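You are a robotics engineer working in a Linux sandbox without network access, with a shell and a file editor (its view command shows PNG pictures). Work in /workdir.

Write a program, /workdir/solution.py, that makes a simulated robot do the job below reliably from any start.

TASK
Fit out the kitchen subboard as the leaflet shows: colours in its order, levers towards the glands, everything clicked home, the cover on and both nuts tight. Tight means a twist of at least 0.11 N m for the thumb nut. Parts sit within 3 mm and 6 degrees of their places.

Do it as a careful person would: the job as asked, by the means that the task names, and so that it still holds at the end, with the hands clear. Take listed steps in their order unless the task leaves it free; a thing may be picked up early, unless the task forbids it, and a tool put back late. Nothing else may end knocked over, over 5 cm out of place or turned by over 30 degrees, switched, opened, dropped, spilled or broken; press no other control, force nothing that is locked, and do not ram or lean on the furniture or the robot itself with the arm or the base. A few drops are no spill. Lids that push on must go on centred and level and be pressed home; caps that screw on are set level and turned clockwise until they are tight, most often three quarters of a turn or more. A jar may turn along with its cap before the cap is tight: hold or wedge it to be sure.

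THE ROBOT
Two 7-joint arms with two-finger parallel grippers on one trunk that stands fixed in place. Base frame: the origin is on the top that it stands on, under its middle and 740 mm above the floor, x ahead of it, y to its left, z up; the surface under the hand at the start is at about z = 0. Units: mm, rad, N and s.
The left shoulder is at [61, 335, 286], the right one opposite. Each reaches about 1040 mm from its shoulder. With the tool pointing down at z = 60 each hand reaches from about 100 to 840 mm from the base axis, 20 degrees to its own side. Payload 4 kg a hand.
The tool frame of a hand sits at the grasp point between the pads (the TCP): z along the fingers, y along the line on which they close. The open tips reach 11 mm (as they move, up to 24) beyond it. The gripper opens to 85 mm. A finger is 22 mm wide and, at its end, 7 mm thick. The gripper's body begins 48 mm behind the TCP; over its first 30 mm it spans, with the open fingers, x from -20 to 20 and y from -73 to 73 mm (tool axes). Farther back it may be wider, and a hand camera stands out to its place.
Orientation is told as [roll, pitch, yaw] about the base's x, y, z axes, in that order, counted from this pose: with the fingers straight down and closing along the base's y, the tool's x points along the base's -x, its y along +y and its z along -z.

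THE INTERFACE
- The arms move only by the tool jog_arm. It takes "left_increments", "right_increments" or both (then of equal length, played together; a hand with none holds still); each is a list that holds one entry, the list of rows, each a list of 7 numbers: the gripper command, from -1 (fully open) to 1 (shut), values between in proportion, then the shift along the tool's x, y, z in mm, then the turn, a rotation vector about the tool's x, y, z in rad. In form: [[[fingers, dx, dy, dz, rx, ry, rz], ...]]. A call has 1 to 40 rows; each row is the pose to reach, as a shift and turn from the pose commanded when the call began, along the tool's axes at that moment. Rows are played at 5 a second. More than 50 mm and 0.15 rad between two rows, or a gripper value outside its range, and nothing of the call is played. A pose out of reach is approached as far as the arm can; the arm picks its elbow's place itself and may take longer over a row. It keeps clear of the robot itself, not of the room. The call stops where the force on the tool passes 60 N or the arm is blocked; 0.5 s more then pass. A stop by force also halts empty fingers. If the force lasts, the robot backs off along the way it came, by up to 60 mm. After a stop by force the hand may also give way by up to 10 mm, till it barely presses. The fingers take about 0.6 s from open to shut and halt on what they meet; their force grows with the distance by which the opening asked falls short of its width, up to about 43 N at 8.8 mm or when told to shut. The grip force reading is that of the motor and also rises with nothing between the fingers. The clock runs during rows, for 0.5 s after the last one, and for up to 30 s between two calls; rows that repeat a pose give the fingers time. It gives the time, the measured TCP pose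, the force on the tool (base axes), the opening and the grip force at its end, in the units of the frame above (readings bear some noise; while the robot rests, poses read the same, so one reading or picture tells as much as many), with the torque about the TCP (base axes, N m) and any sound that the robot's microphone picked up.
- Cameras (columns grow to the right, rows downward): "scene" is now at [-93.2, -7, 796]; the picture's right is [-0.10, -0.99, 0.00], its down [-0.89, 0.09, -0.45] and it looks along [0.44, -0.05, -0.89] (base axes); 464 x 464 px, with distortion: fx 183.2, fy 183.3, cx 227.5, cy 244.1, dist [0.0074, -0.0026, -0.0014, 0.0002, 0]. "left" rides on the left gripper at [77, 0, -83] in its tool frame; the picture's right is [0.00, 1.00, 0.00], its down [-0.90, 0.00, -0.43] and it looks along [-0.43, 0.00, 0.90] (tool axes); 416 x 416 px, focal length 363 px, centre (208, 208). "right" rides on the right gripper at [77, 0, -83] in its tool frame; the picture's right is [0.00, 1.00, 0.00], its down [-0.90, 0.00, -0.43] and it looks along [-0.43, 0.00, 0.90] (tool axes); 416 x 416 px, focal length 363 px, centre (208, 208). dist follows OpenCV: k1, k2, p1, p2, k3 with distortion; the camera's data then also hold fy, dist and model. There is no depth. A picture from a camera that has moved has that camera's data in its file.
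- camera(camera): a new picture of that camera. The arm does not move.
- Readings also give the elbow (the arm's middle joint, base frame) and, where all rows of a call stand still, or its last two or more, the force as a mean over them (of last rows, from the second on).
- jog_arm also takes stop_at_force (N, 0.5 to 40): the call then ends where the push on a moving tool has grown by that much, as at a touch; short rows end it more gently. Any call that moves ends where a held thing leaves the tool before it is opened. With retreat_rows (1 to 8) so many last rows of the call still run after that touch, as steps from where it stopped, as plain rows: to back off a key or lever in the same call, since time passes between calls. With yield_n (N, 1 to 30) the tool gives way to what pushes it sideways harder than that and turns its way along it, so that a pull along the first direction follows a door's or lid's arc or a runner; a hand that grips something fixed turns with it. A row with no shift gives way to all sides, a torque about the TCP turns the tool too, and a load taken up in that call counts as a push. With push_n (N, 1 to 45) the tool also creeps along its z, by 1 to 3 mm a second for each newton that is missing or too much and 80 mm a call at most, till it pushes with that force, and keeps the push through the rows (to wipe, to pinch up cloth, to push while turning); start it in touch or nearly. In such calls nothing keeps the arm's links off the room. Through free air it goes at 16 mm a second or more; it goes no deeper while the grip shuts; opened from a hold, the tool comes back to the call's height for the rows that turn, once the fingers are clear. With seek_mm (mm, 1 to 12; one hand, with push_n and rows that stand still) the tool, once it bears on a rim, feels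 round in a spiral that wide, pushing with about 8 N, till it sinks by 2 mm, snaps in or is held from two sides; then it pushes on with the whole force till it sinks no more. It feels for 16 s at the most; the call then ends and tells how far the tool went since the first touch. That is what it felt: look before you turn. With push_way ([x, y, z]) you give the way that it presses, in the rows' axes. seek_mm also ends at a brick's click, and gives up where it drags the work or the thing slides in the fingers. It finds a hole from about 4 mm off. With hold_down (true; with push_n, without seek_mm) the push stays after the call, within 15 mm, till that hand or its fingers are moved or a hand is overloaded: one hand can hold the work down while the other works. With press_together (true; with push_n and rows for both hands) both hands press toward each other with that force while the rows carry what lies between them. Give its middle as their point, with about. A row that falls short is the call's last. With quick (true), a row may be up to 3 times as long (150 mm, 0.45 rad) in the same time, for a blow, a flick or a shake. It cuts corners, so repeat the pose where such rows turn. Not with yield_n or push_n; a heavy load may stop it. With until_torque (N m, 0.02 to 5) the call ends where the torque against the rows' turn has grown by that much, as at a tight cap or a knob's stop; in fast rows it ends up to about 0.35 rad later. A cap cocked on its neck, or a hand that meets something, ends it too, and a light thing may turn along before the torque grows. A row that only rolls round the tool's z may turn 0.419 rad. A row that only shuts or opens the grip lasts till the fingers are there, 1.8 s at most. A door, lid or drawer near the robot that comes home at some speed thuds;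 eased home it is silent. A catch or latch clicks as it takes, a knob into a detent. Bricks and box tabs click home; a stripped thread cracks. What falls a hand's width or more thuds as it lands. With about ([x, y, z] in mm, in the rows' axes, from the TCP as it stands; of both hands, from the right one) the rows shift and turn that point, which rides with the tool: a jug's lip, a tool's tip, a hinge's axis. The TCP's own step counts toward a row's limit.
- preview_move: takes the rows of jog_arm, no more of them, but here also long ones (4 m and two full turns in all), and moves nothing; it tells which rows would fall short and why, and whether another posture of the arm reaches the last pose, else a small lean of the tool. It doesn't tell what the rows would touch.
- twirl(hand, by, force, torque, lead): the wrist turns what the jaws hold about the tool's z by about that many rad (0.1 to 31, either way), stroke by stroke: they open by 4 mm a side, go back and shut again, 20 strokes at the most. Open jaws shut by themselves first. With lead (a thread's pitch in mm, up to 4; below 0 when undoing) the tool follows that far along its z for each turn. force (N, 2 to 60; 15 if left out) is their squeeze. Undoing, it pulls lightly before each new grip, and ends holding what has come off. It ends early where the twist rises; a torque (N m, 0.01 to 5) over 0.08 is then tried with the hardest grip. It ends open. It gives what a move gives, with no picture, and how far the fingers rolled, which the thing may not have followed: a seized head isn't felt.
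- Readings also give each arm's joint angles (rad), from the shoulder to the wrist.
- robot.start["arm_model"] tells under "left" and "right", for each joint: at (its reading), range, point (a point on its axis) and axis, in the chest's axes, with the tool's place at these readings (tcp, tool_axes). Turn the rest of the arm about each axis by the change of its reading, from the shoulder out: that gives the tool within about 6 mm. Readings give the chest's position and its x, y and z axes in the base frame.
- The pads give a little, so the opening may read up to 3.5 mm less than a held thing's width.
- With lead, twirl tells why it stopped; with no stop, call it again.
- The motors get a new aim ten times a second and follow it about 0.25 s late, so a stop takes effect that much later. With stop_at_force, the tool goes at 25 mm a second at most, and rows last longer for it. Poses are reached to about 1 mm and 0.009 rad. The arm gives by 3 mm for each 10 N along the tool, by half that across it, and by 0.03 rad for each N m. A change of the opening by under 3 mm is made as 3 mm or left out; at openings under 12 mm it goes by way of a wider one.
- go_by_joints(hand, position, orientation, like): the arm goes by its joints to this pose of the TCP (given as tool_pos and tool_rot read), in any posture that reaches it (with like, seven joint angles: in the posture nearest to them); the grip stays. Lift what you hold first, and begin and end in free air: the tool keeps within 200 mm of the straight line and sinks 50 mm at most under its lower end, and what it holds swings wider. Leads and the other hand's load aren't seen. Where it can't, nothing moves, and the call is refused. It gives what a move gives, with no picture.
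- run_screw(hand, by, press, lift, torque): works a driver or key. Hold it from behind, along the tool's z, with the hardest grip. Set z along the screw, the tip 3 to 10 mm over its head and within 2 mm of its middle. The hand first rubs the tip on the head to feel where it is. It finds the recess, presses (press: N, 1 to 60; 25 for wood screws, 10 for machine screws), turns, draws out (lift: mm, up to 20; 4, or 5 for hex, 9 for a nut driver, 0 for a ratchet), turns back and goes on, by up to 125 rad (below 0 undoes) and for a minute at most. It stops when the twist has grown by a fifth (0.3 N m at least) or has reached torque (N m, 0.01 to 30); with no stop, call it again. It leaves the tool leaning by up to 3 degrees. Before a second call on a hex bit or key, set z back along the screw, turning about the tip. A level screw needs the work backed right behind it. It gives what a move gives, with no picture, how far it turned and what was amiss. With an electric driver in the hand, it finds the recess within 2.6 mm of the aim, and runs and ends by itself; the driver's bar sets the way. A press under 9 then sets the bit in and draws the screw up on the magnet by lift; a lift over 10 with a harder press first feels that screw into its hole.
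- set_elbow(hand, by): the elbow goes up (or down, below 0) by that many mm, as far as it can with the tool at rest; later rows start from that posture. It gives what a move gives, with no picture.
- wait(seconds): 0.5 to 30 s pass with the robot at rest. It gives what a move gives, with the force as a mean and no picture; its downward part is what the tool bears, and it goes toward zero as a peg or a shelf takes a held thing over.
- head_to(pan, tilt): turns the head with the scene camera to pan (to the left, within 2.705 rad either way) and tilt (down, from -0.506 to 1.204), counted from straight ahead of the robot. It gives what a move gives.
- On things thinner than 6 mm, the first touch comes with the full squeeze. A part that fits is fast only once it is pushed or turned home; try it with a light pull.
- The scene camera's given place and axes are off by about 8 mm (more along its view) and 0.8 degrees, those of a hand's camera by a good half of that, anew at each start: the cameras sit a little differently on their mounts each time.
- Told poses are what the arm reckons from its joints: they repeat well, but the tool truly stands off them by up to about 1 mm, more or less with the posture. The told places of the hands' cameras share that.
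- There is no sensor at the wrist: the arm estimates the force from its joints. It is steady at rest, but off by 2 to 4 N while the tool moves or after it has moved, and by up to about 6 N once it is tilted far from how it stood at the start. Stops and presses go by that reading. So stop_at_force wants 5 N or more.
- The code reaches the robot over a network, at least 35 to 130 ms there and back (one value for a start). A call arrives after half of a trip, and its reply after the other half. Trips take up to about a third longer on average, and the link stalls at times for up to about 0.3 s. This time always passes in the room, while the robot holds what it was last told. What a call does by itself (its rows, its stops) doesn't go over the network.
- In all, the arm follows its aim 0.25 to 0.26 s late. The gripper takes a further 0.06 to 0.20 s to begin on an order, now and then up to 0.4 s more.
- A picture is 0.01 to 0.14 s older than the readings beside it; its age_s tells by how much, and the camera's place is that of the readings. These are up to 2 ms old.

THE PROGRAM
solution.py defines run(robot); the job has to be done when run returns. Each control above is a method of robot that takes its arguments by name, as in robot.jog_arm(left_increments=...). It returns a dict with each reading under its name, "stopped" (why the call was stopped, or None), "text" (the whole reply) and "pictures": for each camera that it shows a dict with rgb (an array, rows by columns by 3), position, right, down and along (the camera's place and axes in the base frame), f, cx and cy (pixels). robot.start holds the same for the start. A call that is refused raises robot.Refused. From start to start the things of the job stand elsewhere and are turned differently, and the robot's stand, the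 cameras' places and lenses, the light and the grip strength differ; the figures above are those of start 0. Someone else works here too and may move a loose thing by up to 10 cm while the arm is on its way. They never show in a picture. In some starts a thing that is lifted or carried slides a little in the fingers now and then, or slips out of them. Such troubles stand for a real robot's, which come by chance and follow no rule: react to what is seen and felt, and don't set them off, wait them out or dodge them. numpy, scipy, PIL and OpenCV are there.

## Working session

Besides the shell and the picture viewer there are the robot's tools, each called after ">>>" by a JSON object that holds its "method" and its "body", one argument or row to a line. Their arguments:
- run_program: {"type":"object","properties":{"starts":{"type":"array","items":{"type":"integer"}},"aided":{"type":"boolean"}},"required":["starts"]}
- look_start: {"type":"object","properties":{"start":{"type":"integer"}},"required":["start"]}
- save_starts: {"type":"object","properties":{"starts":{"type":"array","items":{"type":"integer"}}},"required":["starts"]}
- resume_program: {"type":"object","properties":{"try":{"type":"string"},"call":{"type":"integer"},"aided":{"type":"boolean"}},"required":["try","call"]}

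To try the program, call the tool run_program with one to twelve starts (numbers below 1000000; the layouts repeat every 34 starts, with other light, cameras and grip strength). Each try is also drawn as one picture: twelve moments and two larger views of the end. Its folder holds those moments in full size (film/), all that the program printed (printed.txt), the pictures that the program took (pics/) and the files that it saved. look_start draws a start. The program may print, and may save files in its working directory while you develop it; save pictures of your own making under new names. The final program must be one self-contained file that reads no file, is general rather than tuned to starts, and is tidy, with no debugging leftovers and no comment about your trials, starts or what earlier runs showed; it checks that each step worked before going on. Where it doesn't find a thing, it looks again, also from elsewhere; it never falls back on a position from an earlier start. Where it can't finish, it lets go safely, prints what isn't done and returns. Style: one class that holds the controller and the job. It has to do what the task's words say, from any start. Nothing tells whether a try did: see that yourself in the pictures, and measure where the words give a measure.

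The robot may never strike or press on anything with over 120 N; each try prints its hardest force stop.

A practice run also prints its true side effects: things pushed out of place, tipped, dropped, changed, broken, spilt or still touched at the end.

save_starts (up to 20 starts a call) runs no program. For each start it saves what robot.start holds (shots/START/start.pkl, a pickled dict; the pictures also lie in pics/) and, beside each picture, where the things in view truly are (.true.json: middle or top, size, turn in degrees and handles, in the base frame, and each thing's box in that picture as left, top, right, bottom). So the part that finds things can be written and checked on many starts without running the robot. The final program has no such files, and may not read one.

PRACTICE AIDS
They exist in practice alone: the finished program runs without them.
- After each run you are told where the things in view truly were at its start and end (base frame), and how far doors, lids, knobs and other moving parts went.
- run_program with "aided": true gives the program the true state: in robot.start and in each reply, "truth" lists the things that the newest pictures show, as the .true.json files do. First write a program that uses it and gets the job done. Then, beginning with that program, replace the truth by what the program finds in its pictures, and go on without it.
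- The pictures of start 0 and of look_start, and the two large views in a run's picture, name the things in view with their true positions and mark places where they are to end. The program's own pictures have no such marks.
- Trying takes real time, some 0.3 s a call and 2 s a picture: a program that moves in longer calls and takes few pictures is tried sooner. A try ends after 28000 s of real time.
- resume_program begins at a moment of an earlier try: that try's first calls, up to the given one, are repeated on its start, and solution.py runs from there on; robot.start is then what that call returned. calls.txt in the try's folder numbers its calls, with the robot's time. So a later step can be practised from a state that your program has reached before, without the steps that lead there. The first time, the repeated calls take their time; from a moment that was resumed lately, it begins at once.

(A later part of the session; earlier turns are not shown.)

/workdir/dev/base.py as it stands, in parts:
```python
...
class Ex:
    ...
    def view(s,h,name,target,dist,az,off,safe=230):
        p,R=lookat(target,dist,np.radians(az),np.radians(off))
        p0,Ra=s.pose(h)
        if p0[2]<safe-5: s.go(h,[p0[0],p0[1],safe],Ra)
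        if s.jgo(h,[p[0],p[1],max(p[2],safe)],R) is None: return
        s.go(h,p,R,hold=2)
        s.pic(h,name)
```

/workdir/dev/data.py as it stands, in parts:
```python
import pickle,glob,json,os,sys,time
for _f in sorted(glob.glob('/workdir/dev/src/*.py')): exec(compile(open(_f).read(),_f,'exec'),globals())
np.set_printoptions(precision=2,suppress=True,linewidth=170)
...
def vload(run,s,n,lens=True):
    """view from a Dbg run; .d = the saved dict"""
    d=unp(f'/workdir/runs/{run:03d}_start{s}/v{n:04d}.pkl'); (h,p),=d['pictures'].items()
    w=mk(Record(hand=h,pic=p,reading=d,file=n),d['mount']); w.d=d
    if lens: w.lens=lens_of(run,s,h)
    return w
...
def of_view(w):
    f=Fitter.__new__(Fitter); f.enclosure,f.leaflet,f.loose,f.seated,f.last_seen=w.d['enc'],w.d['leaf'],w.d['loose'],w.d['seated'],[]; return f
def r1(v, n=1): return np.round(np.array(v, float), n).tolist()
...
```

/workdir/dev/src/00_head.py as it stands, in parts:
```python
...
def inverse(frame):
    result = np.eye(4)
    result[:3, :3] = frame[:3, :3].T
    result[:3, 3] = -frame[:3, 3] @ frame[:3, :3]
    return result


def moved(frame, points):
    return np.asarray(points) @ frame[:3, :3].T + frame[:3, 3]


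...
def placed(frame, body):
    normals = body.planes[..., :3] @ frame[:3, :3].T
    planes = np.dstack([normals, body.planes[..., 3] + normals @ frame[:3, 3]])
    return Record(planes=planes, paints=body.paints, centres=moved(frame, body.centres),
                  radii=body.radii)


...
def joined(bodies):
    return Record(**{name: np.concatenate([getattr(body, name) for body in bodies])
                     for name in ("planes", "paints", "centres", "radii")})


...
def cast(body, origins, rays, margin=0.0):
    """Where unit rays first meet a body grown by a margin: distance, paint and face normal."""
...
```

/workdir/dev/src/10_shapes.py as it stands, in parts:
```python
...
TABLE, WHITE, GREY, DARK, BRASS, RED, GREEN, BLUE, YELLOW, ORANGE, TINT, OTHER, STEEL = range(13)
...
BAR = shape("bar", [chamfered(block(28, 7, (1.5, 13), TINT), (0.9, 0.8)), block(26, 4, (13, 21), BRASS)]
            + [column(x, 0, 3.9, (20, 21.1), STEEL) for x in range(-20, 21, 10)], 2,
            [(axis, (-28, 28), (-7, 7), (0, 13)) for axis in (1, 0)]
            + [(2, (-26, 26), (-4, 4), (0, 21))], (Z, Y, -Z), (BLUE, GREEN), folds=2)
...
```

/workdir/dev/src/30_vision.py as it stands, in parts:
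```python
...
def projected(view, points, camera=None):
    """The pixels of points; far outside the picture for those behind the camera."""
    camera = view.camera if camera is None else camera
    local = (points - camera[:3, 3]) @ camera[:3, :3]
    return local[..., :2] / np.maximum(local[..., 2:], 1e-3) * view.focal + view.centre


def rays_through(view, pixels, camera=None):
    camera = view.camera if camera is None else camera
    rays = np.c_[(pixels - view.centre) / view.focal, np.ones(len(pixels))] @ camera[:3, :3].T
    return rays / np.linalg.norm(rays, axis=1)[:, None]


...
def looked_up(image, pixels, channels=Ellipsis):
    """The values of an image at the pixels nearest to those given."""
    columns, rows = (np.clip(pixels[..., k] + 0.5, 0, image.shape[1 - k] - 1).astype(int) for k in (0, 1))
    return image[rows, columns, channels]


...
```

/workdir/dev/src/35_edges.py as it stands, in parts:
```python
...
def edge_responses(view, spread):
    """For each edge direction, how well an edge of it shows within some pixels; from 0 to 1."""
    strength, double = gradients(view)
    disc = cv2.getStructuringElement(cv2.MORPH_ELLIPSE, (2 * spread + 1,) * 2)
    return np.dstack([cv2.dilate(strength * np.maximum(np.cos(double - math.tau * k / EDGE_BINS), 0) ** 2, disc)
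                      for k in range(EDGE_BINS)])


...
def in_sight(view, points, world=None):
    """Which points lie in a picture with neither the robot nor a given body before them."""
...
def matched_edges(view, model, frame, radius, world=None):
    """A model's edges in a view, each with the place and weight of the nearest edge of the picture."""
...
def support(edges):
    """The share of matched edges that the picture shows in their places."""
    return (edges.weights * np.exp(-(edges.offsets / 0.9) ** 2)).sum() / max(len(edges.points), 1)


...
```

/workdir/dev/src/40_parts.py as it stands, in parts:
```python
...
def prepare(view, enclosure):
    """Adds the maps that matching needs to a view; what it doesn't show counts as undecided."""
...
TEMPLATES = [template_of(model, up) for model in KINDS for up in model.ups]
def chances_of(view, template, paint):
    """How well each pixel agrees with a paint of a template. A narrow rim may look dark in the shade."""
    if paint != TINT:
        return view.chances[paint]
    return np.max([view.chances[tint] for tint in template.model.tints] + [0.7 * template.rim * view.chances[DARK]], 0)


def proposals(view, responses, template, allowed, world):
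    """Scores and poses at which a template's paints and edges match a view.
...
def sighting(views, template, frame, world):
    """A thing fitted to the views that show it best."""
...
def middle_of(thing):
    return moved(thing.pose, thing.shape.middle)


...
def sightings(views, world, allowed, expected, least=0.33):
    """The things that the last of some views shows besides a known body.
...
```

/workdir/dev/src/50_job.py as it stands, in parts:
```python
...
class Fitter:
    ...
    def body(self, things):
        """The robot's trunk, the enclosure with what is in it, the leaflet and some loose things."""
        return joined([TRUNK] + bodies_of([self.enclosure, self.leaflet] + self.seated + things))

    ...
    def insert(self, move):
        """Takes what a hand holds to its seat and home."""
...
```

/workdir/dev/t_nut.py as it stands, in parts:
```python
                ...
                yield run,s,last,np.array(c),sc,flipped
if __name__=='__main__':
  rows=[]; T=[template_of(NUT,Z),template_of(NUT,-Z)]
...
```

View /tmp/a.png

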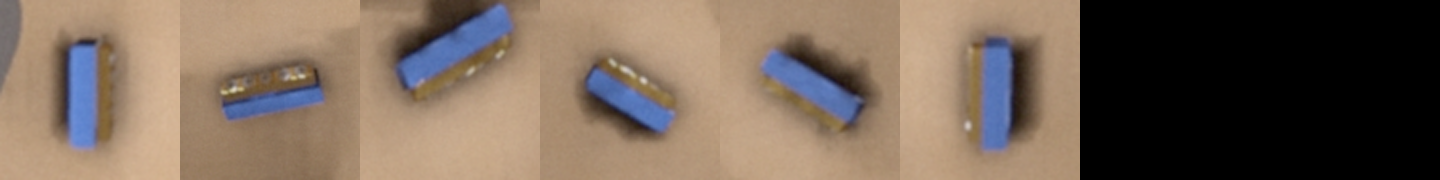

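```bash
cd /workdir; export OMP_NUM_THREADS=1; cat > dev/t_parts.py <<'EOF'
import sys,re; sys.path.insert(0,'/workdir/dev')
from data import *
def parts(view,template,frame,world):
    model, carried = template.model, frame @ inverse(template.frame)
    everything = joined([placed(frame, model.body), world])
    tops = {paint: moved(carried, points) for paint, points in template.patches.items()}
    tops = {paint: projected(view, points[in_sight(view, points, everything)]) for paint, points in tops.items()}
    tops = {paint: pixels for paint, pixels in tops.items() if len(pixels) > len(template.patches[paint]) / 4}
    edges = matched_edges(view, model, frame, 2, world)
    weight = len(edges.points) / template.edge_count * 300 / math.dist(view.camera[:3, 3], frame[:3, 3])
    ag={p:(round(float(looked_up(chances_of(view,template,p),px).mean()),2),r1(np.median(looked_up(view.tones,px),0),2)) for p,px in tops.items()}
    ring = (edges.pixels + 3 * edges.outward[:, None] * edges.normals)[edges.outward != 0]
    ring = ring[cast(everything, view.camera[:3, 3], rays_through(view, ring), 1.0)[0] > 1e5]
    bare = (looked_up(view.chances[TABLE], ring).sum() + 2) / (len(ring) + 2.5)
    return f'weight {weight:.2f} support {support(edges):.2f} bare {bare:.2f} ringtone {r1(np.median(looked_up(view.tones,ring),0),2)} {ag}'
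if __name__=='__main__':
  c=np.array([365.9,728.5,7]); T=[t for t in TEMPLATES if t.model is BAR][1]; fr=None
  for n in (87,59,63,73,100,102):
    w=vload(26,150,n); f=of_view(w); prepare(w,f.enclosure.pose); world=f.body([t for t in f.loose if math.dist(middle_of(t),c)>15 and not t.stray])
    if fr is None: fr=sightings([w],world,lambda p:np.linalg.norm(p-c,axis=1)<50,[],0.1)[0].pose
    s=sighting([w],T,fr,world); print(n,round(s.score,2),parts(w,T,s.pose,world))
    P=[(round(float(sc),2),r1(moved(p,BAR.middle))) for sc,p in proposals(w,edge_responses(w,2),T,lambda p:np.linalg.norm(p-c,axis=1)<50,world)]; print('    ',P)
EOF
python3 dev/t_parts.py; sed -n 135,165p dev/src/35_edges.py
```

```text
87 0.37 weight 0.68 support 0.60 bare 0.77 ringtone [0.18, -0.23, -0.25] {np.int64(4): (0.79, [0.21, -0.55, -0.4]), np.int64(10): (1.0, [-0.44, 0.6, -0.18])}
     [(0.96, [368.6, 727.1, 7.0]), (0.56, [381.2, 726.6, 7.0])]
59 0.3 weight 0.69 support 0.52 bare 0.77 ringtone [0.18, -0.24, -0.24] {np.int64(4): (0.66, [0.27, -0.59, -0.62]), np.int64(10): (1.0, [-0.46, 0.59, -0.1])}
     [(1.01, [366.1, 726.3, 7.0]), (0.7, [378.2, 726.3, 7.0])]
63 0.31 weight 1.01 support 0.56 bare 0.99 ringtone [0.2, -0.24, -0.33] {np.int64(4): (0.41, [0.25, -0.45, -0.68]), np.int64(10): (1.0, [-0.43, 0.6, -0.27])}
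     [(0.75, [362.1, 725.2, 7.0]), (0.53, [373.1, 726.2, 7.0])]
73 0.24 weight 0.43 support 0.48 bare 0.87 ringtone [0.19, -0.24, -0.35] {np.int64(4): (0.49, [0.22, -0.45, -0.57]), np.int64(10): (1.0, [-0.42, 0.59, -0.26])}
     [(1.0, [364.5, 725.5, 7.0]), (0.7, [376.2, 724.9, 7.0])]
100 0.31 weight 0.48 support 0.59 bare 0.91 ringtone [0.19, -0.24, -0.23] {np.int64(4): (0.53, [0.2, -0.46, -0.34]), np.int64(10): (1.0, [-0.38, 0.56, -0.1])}
     [(0.98, [364.8, 726.3, 7.0]), (0.71, [378.5, 725.9, 7.0])]
102 0.23 weight 0.51 support 0.57 bare 0.82 ringtone [0.2, -0.25, -0.29] {np.int64(4): (0.32, [0.19, -0.2, -0.34]), np.int64(10): (1.0, [-0.42, 0.59, -0.23])}
     [(1.04, [362.9, 725.9, 7.0]), (0.72, [375.0, 726.0, 7.0])]
        for view in views:
            radius = round(max(1.5, reach * view.focal[0] / math.dist(view.camera[:3, 3], centre)) * 2) / 2
            edges = matched_edges(view, model, frame, radius, world)
            parts.append((*edge_errors(view, edges, frame, centre)[:2], edges.weights,
                          np.full(len(edges.points), 0.3 * radius)))
        errors, slopes, weights, scales = map(np.concatenate, zip(*parts))
        step = robust_step(errors, slopes @ basis, weights, scales, spread, so_far)
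        frame, so_far = nudged(frame, centre, basis @ step), so_far + step
    return frame


def support(edges):
    """The share of matched edges that the picture shows in their places."""
    return (edges.weights * np.exp(-(edges.offsets / 0.9) ** 2)).sum() / max(len(edges.points), 1)


def best_nearby(views, model, frame, shifts, turns, axes=np.eye(3), world=None):
    """Of a pose's neighbours in the plane of the first two axes, the one whose edges show best."""
    plane = pose(moved(frame, model.middle))
    plane[:3, :3] = axes
    places = grid(shifts, shifts, turns)
    scores = np.zeros(len(places))
    for view in views:
        edges = shown_edges(view, model, frame, world)
        some = slice(None, None, len(edges.points) // 200 + 1)
        pixels = laid_out(view, moved(inverse(plane) @ frame, edges.points[some]), places, plane)
        scores += looked_up(edge_responses(view, 1), pixels, edge_bin(edges.normals[some])).sum(1)
    return plane @ on_table(places[scores.argmax()]) @ inverse(plane) @ frame


def photographed(view, model, frame, world):
```

```bash
cd /workdir; sed -n 1178,1200p runs/026_start139/log.txt | cut -c1-200; for s in 141 152; do echo == $s; grep -n -E "SEARCH|FOUND|hunt|TROUBLE|DROP|SURVEY|VERIFY|PICK.*nut" runs/026_start$s/log.txt | cut -c1-230 | tail -n 62; done
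```

```text
   758 picture right
ATTEMPT call 758 step 13 orange breaker t1814 cpu 469
 PICK right orange breaker@[145.4, 93.3, 37.8] yaw-98 up[-0.0, -0.0, 1.0] s0.64 w45 tilt 0>0 cost 10 open 61 SEAT
   759 t1818 r go_  {'dq': 0.03} -> [144.6, 88.4, 126.9] F [2.0, 1.0, 1.0] w 84.8
   760 picture right
    again orange breaker@[145.0, 92.8, 37.7] yaw-98 up[-0.0, -0.0, 1.0] s0.64 shift [-0.4, -0.5, -0.1]
   761 t1821 r jog 2r [0.0, 0.0, 0.0]  -> [145.0, 88.4, 127.1] F [2.0, 1.0, 1.0] w 60.9
   762 t1824 r jog 5r [-0.0, -0.3, 54.0] {'stop_at_force': 10} -> [144.3, 88.9, 72.8] F [-0.0, 0.0, 2.0] w 60.9
   763 t1825 r jog 2r [0.0, 0.0, 0.0]  -> [144.3, 88.9, 72.8] F [0.0, 0.0, 1.0] w 44.9
   764 picture right
    truth-est (tool) [0.3, 0.2, -0.2] tilt 0 est 0.1
    measure shift [-0.14, -0.16, 0.01] turn [0.0, -0.0, -0.0] support 0.61
   765 t1827 r jog 7r [-0.3, 0.1, -105.3]  -> [143.8, 88.4, 178.8] F [1.0, -0.0, -1.0] w 44.9
   766 t1831 r go_  {'dq': 0.04} -> [285.3, -38.5, 213.5] F [1.0, 2.0, -1.0] w 44.9
   767 t1832 r jog 2r [0.0, 0.0, 0.0]  -> [285.3, -38.4, 213.5] F [1.0, 2.0, 0.0] w 56.8
   768 t1833 r jog 2r [0.7, -0.9, -20.0]  -> [285.1, -38.7, 233.8] F [0.0, -0.0, -1.0] w 56.8 heard=thud, thud, thud
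DROP 768 orange breaker
   769 t1835 r jog 2r [0.0, 0.0, 0.0]  -> [285.1, -38.7, 233.5] F [0.0, -0.0, -1.0] w 0.0
TROUBLE the orange breaker slipped out
SEARCH call 770 ['orange breaker'] [[285.0, -39.0, 234.0]]
   771 t1838 r jog 2r [0.0, 0.0, 0.0]  -> [285.1, -38.7, 233.5] F [0.0, -0.0, -1.0] w 85.2
   772 t1840 r go_  {'dq': 0.05} -> [249.6, 57.3, 327.6] F [0.0, -2.0, -0.0] w 85.2
   773 picture right
== 141
1109:SEARCH call 753 ['blue breaker'] [[342.0, -84.0, 232.0]]
1117:  hunt [342.0, -84.0, 232.0] cpu 450
1128:  hunted ['blue breaker@[460.4, -93.3, 31.4] yaw179 up[1.0, -0.0, -1.0] s0.28'] weak [] cpu 504
1129:FOUND 8 views ['blue breaker@[460.4, -93.3, 31.4] yaw179 up[1.0, -0.0, -1.0] s0.28 STRAY'] missing []
1140:TROUBLE the blue breaker slipped out
1142:SEARCH call 780 ['blue breaker'] [[468.0, -118.0, 174.0]]
1150:  hunt [468.0, -118.0, 174.0] cpu 528
1161:  hunted [] weak ['blue breaker@[471.9, -104.7, 33.7] yaw-175 up[1.0, -0.0, -1.0] s0.25'] cpu 583
1174:  hunt [495.0, -131.0, 181.0] cpu 598
1185:  hunted ['blue breaker@[472.0, -104.8, 33.9] yaw-175 up[1.0, -0.0, -1.0] s0.27'] weak [] cpu 653
1186:FOUND 19 views ['blue breaker@[472.0, -104.8, 33.9] yaw-175 up[1.0, -0.0, -1.0] s0.27 STRAY'] missing []
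1197:TROUBLE the blue breaker slipped out
1199:SEARCH call 829 ['blue breaker'] [[363.0, 150.0, 80.0]]
1204:FOUND 1 views ['blue breaker@[315.5, 199.7, 8.8] yaw-163 up[1.0, 0.0, -0.0] s0.68'] missing []
1460:DROP 989 end bracket
1462:TROUBLE the end bracket slipped out
1463:SEARCH call 991 ['end bracket'] [[369.0, -225.0, 193.0]]
1470:FOUND 1 views ['end bracket@[356.0, -293.0, 5.0] yaw156 up[1.0, -0.0, -0.0] s0.65', 'thumb nut@[449.8, -359.3, 8.1] yaw18 up[-0.0, -0.0, 1.0] s0.62'] missing []
1576:DROP 1062 cover
1578:TROUBLE the cover slipped out
1579:SEARCH call 1064 ['cover'] [[365.0, -122.0, 210.0]]
1587:  hunt [365.0, -122.0, 210.0] cpu 732
1610:  hunted ['cover@[314.9, -162.4, 77.5] yaw-64 up[-0.0, 0.0, 1.0] s0.42', 'thumb nut@[331.3, -223.7, 46.1] yaw69 up[1.0, 0.0, 0.0] s0.29'] weak [] cpu 825
1611:FOUND 8 views ['cover@[314.9, -162.4, 77.5] yaw-64 up[-0.0, 0.0, 1.0] s0.42 STRAY', 'thumb nut@[331.3, -223.7, 46.1] yaw69 up[1.0, 0.0, 0.0] s0.29 STRAY'] missing []
1630:SEARCH call 1109 ['cover'] [[385.0, 400.0, 2.0]]
1635:FOUND 1 views ['cover@[384.2, 400.7, 23.0] yaw90 up[0.0, -0.0, 1.0] s0.67'] missing []
1637: PICK right thumb nut@[331.3, -223.7, 46.1] yaw69 up[1.0, 0.0, 0.0] s0.29 w25 tilt 48>30 cost 121 open 41 to [306.0, 160.0, 2.0]
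1644:TROUBLE the fingers missed the thumb nut
1646:SEARCH call 1119 ['thumb nut'] [[331.0, -224.0, 46.0]]
1651:FOUND 1 views ['thumb nut@[175.8, -232.5, 8.1] yaw27 up[0.0, 0.0, 1.0] s0.51'] missing []
1666:TROUBLE the cover slipped out
1668:SEARCH call 1133 ['cover'] [[437.0, 400.0, 134.0]]
1673:FOUND 1 views ['cover@[390.4, 399.4, 23.0] yaw91 up[-0.0, -0.0, 1.0] s0.66'] missing []
1689:TROUBLE the cover slipped out
1690:SEARCH call 1147 ['cover'] [[388.0, 155.0, 175.0]]
1695:FOUND 1 views ['cover@[314.8, 207.9, 22.9] yaw96 up[-0.0, -0.0, 1.0] s0.67'] missing []
1708:TROUBLE the cover slipped out
1710:SEARCH call 1159 ['cover'] [[366.0, 213.0, 147.0]]
1715:FOUND 1 views ['cover@[315.2, 207.5, 22.9] yaw96 up[-0.0, -0.0, 1.0] s0.67'] missing []
1754: PICK left thumb nut@[175.8, -232.5, 8.1] yaw27 up[0.0, 0.0, 1.0] s0.51 w25 tilt 0>0 cost 9 open 41 SEAT
1767:DROP 1194 thumb nut
1769:TROUBLE the thumb nut slipped out
1770:SEARCH call 1196 ['thumb nut'] [[203.0, 23.0, 168.0]]
1775:FOUND 1 views ['thumb nut@[201.1, 18.8, 8.1] yaw10 up[0.0, 0.0, 1.0] s0.57'] missing []
1777: PICK left thumb nut@[201.1, 18.8, 8.1] yaw10 up[0.0, 0.0, 1.0] s0.57 w25 tilt 3>3 cost 12 open 41 SEAT
1816: PICK right thumb nut@[449.6, -359.6, 8.1] yaw17 up[-0.0, -0.0, 1.0] s0.62 w25 tilt 3>3 cost 12 open 41 SEAT
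1832:DROP 1237 thumb nut
1834:TROUBLE the thumb nut slipped out
1835:SEARCH call 1239 ['thumb nut'] [[359.0, -80.0, 189.0]]
1840:FOUND 1 views ['thumb nut@[447.2, -52.8, 8.1] yaw-180 up[-0.0, -0.0, -1.0] s0.44'] missing []
1842: PICK right thumb nut@[447.2, -52.8, 8.1] yaw-180 up[-0.0, -0.0, -1.0] s0.44 w26 tilt 0>0 cost 19 open 42 ROUGH
1846:TROUBLE the thumb nut couldn't be taken as planned
1848: PICK right thumb nut@[447.0, -52.2, 8.1] yaw-178 up[-0.0, 0.0, -1.0] s0.44 w26 tilt 0>0 cost 19 open 42 ROUGH
1852:TROUBLE the thumb nut couldn't be taken as planned
1854: PICK right thumb nut@[446.9, -52.0, 8.1] yaw-179 up[-0.0, -0.0, -1.0] s0.44 w26 tilt 0>0 cost 19 open 42 ROUGH
1858:TROUBLE the thumb nut couldn't be taken as planned
1860: PICK right thumb nut@[446.9, -51.8, 8.1] yaw-177 up[-0.0, 0.0, -1.0] s0.44 w26 tilt 0>0 cost 19 open 42 ROUGH
1864:TROUBLE the thumb nut couldn't be taken as planned
1866: PICK right thumb nut@[446.9, -51.9, 8.1] yaw-178 up[-0.0, -0.0, -1.0] s0.44 w26 tilt 0>0 cost 19 open 42 ROUGH
1870:TROUBLE the thumb nut couldn't be taken as planned
1872: PICK right thumb nut@[446.9, -51.8, 8.1] yaw-178 up[-0.0, -0.0, -1.0] s0.44 w26 tilt 0>0 cost 19 open 42 ROUGH
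1876:TROUBLE the thumb nut couldn't be taken as planned
== 152
1660:  hunted [] weak [] cpu 846
1687:  hunt [238.0, -6.0, 208.0] cpu 861
1698:  hunted [] weak [] cpu 876
1725:  hunt [153.0, -29.0, 249.0] cpu 900
1736:  hunted [] weak ['thumb nut@[37.2, -38.6, 10.5] yaw-8 up[1.0, -0.0, 0.0] s0.18'] cpu 922
1760:FOUND 70 views ['end bracket@[-4.6, 331.3, 17.1] yaw40 up[0.0, 0.0, 1.0] s0.46', 'thumb nut@[37.2, -38.6, 10.5] yaw-8 up[1.0, -0.0, 0.0] s0.18 STRAY'] missing []
1762:TROUBLE no way to take hold of the thumb nut was found
1763:SEARCH call 1225 ['thumb nut'] [[37.0, -39.0, 11.0]]
1770:  hunt [37.0, -39.0, 11.0] cpu 957
1782:  hunted [] weak ['thumb nut@[36.6, -37.0, 12.5] yaw-102 up[1.0, -0.0, -0.0] s0.19'] cpu 976
1796:  hunt [233.0, -3.0, 192.0] cpu 983
1807:  hunted [] weak [] cpu 996
1823:FOUND 25 views ['thumb nut@[36.6, -37.0, 12.5] yaw-102 up[1.0, -0.0, -0.0] s0.19 STRAY'] missing []
1825: PICK left thumb nut@[36.6, -37.0, 12.5] yaw-102 up[1.0, -0.0, -0.0] s0.19 w23 tilt 26>26 cost 47 open 39 ROUGH
1835:TROUBLE the fingers missed the thumb nut
1837:SEARCH call 1290 ['thumb nut'] [[37.0, -37.0, 12.0]]
1846:  hunt [37.0, -37.0, 12.0] cpu 1028
1857:  hunted [] weak [] cpu 1046
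1875:  hunt [242.0, 7.0, 194.0] cpu 1053
1886:  hunted [] weak ['thumb nut@[364.7, 42.5, 28.1] yaw66 up[1.0, -0.0, -0.0] s0.12'] cpu 1067
1903:FOUND 25 views ['thumb nut@[364.7, 42.5, 28.1] yaw66 up[1.0, -0.0, -0.0] s0.12 STRAY'] missing []
1905: PICK left thumb nut@[364.7, 42.5, 28.1] yaw66 up[1.0, -0.0, -0.0] s0.12 w25 tilt 54>52 cost 78 open 41 to [428.0, 200.0, 2.0]
1911:TROUBLE the fingers missed the thumb nut
1913:SEARCH call 1356 ['thumb nut'] [[365.0, 43.0, 28.0]]
1921:  hunt [365.0, 43.0, 28.0] cpu 1083
1932:  hunted [] weak [] cpu 1096
1946:  hunt [205.0, -20.0, 173.0] cpu 1105
1957:  hunted [] weak [] cpu 1117
1974:  hunt [285.0, -127.0, 43.0] cpu 1121
1986:  hunted [] weak [] cpu 1131
2010:  hunt [387.0, 78.0, 111.0] cpu 1144
2021:  hunted [] weak [] cpu 1159
2045:  hunt [111.0, 22.0, 100.0] cpu 1179
2056:  hunted [] weak [] cpu 1199
2081:FOUND 70 views [] missing ['thumb nut']
2083: PICK left thumb nut@[146.7, -229.2, 7.6] yaw-8 up[0.0, 0.0, 1.0] s0.55 w25 tilt 3>3 cost 12 open 41 SEAT
2123:SEARCH call 1540 ['thumb nut'] []
2130:  hunt [206.0, -19.0, 186.0] cpu 1218
2141:  hunted [] weak [] cpu 1232
2154:  hunt [312.0, -102.0, 23.0] cpu 1238
2165:  hunted [] weak [] cpu 1249
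2180:  hunt [146.0, -5.0, 174.0] cpu 1255
2191:  hunted [] weak [] cpu 1271
2216:  hunt [274.0, -91.0, 36.0] cpu 1281
2228:  hunted [] weak [] cpu 1293
2254:  hunt [133.0, 11.0, 200.0] cpu 1317
2266:  hunted [] weak [] cpu 1337
2290:FOUND 70 views [] missing ['thumb nut']
2291:TROUBLE no thumb nut was found
2292:SEARCH call 1696 ['thumb nut'] []
2299:  hunt [206.0, -19.0, 186.0] cpu 1351
2310:  hunted [] weak [] cpu 1364
2324:  hunt [310.0, -112.0, 16.0] cpu 1373
2336:  hunted [] weak [] cpu 1384
2349:  hunt [186.0, -93.0, 228.0] cpu 1397
2360:  hunted [] weak [] cpu 1410
2385:  hunt [328.0, 14.0, 22.0] cpu 1422
2396:  hunted [] weak [] cpu 1435
2418:  hunt [221.0, 211.0, 173.0] cpu 1451
2429:  hunted [] weak [] cpu 1468
2451:FOUND 70 views [] missing ['thumb nut']
2452:TROUBLE no thumb nut was found
```

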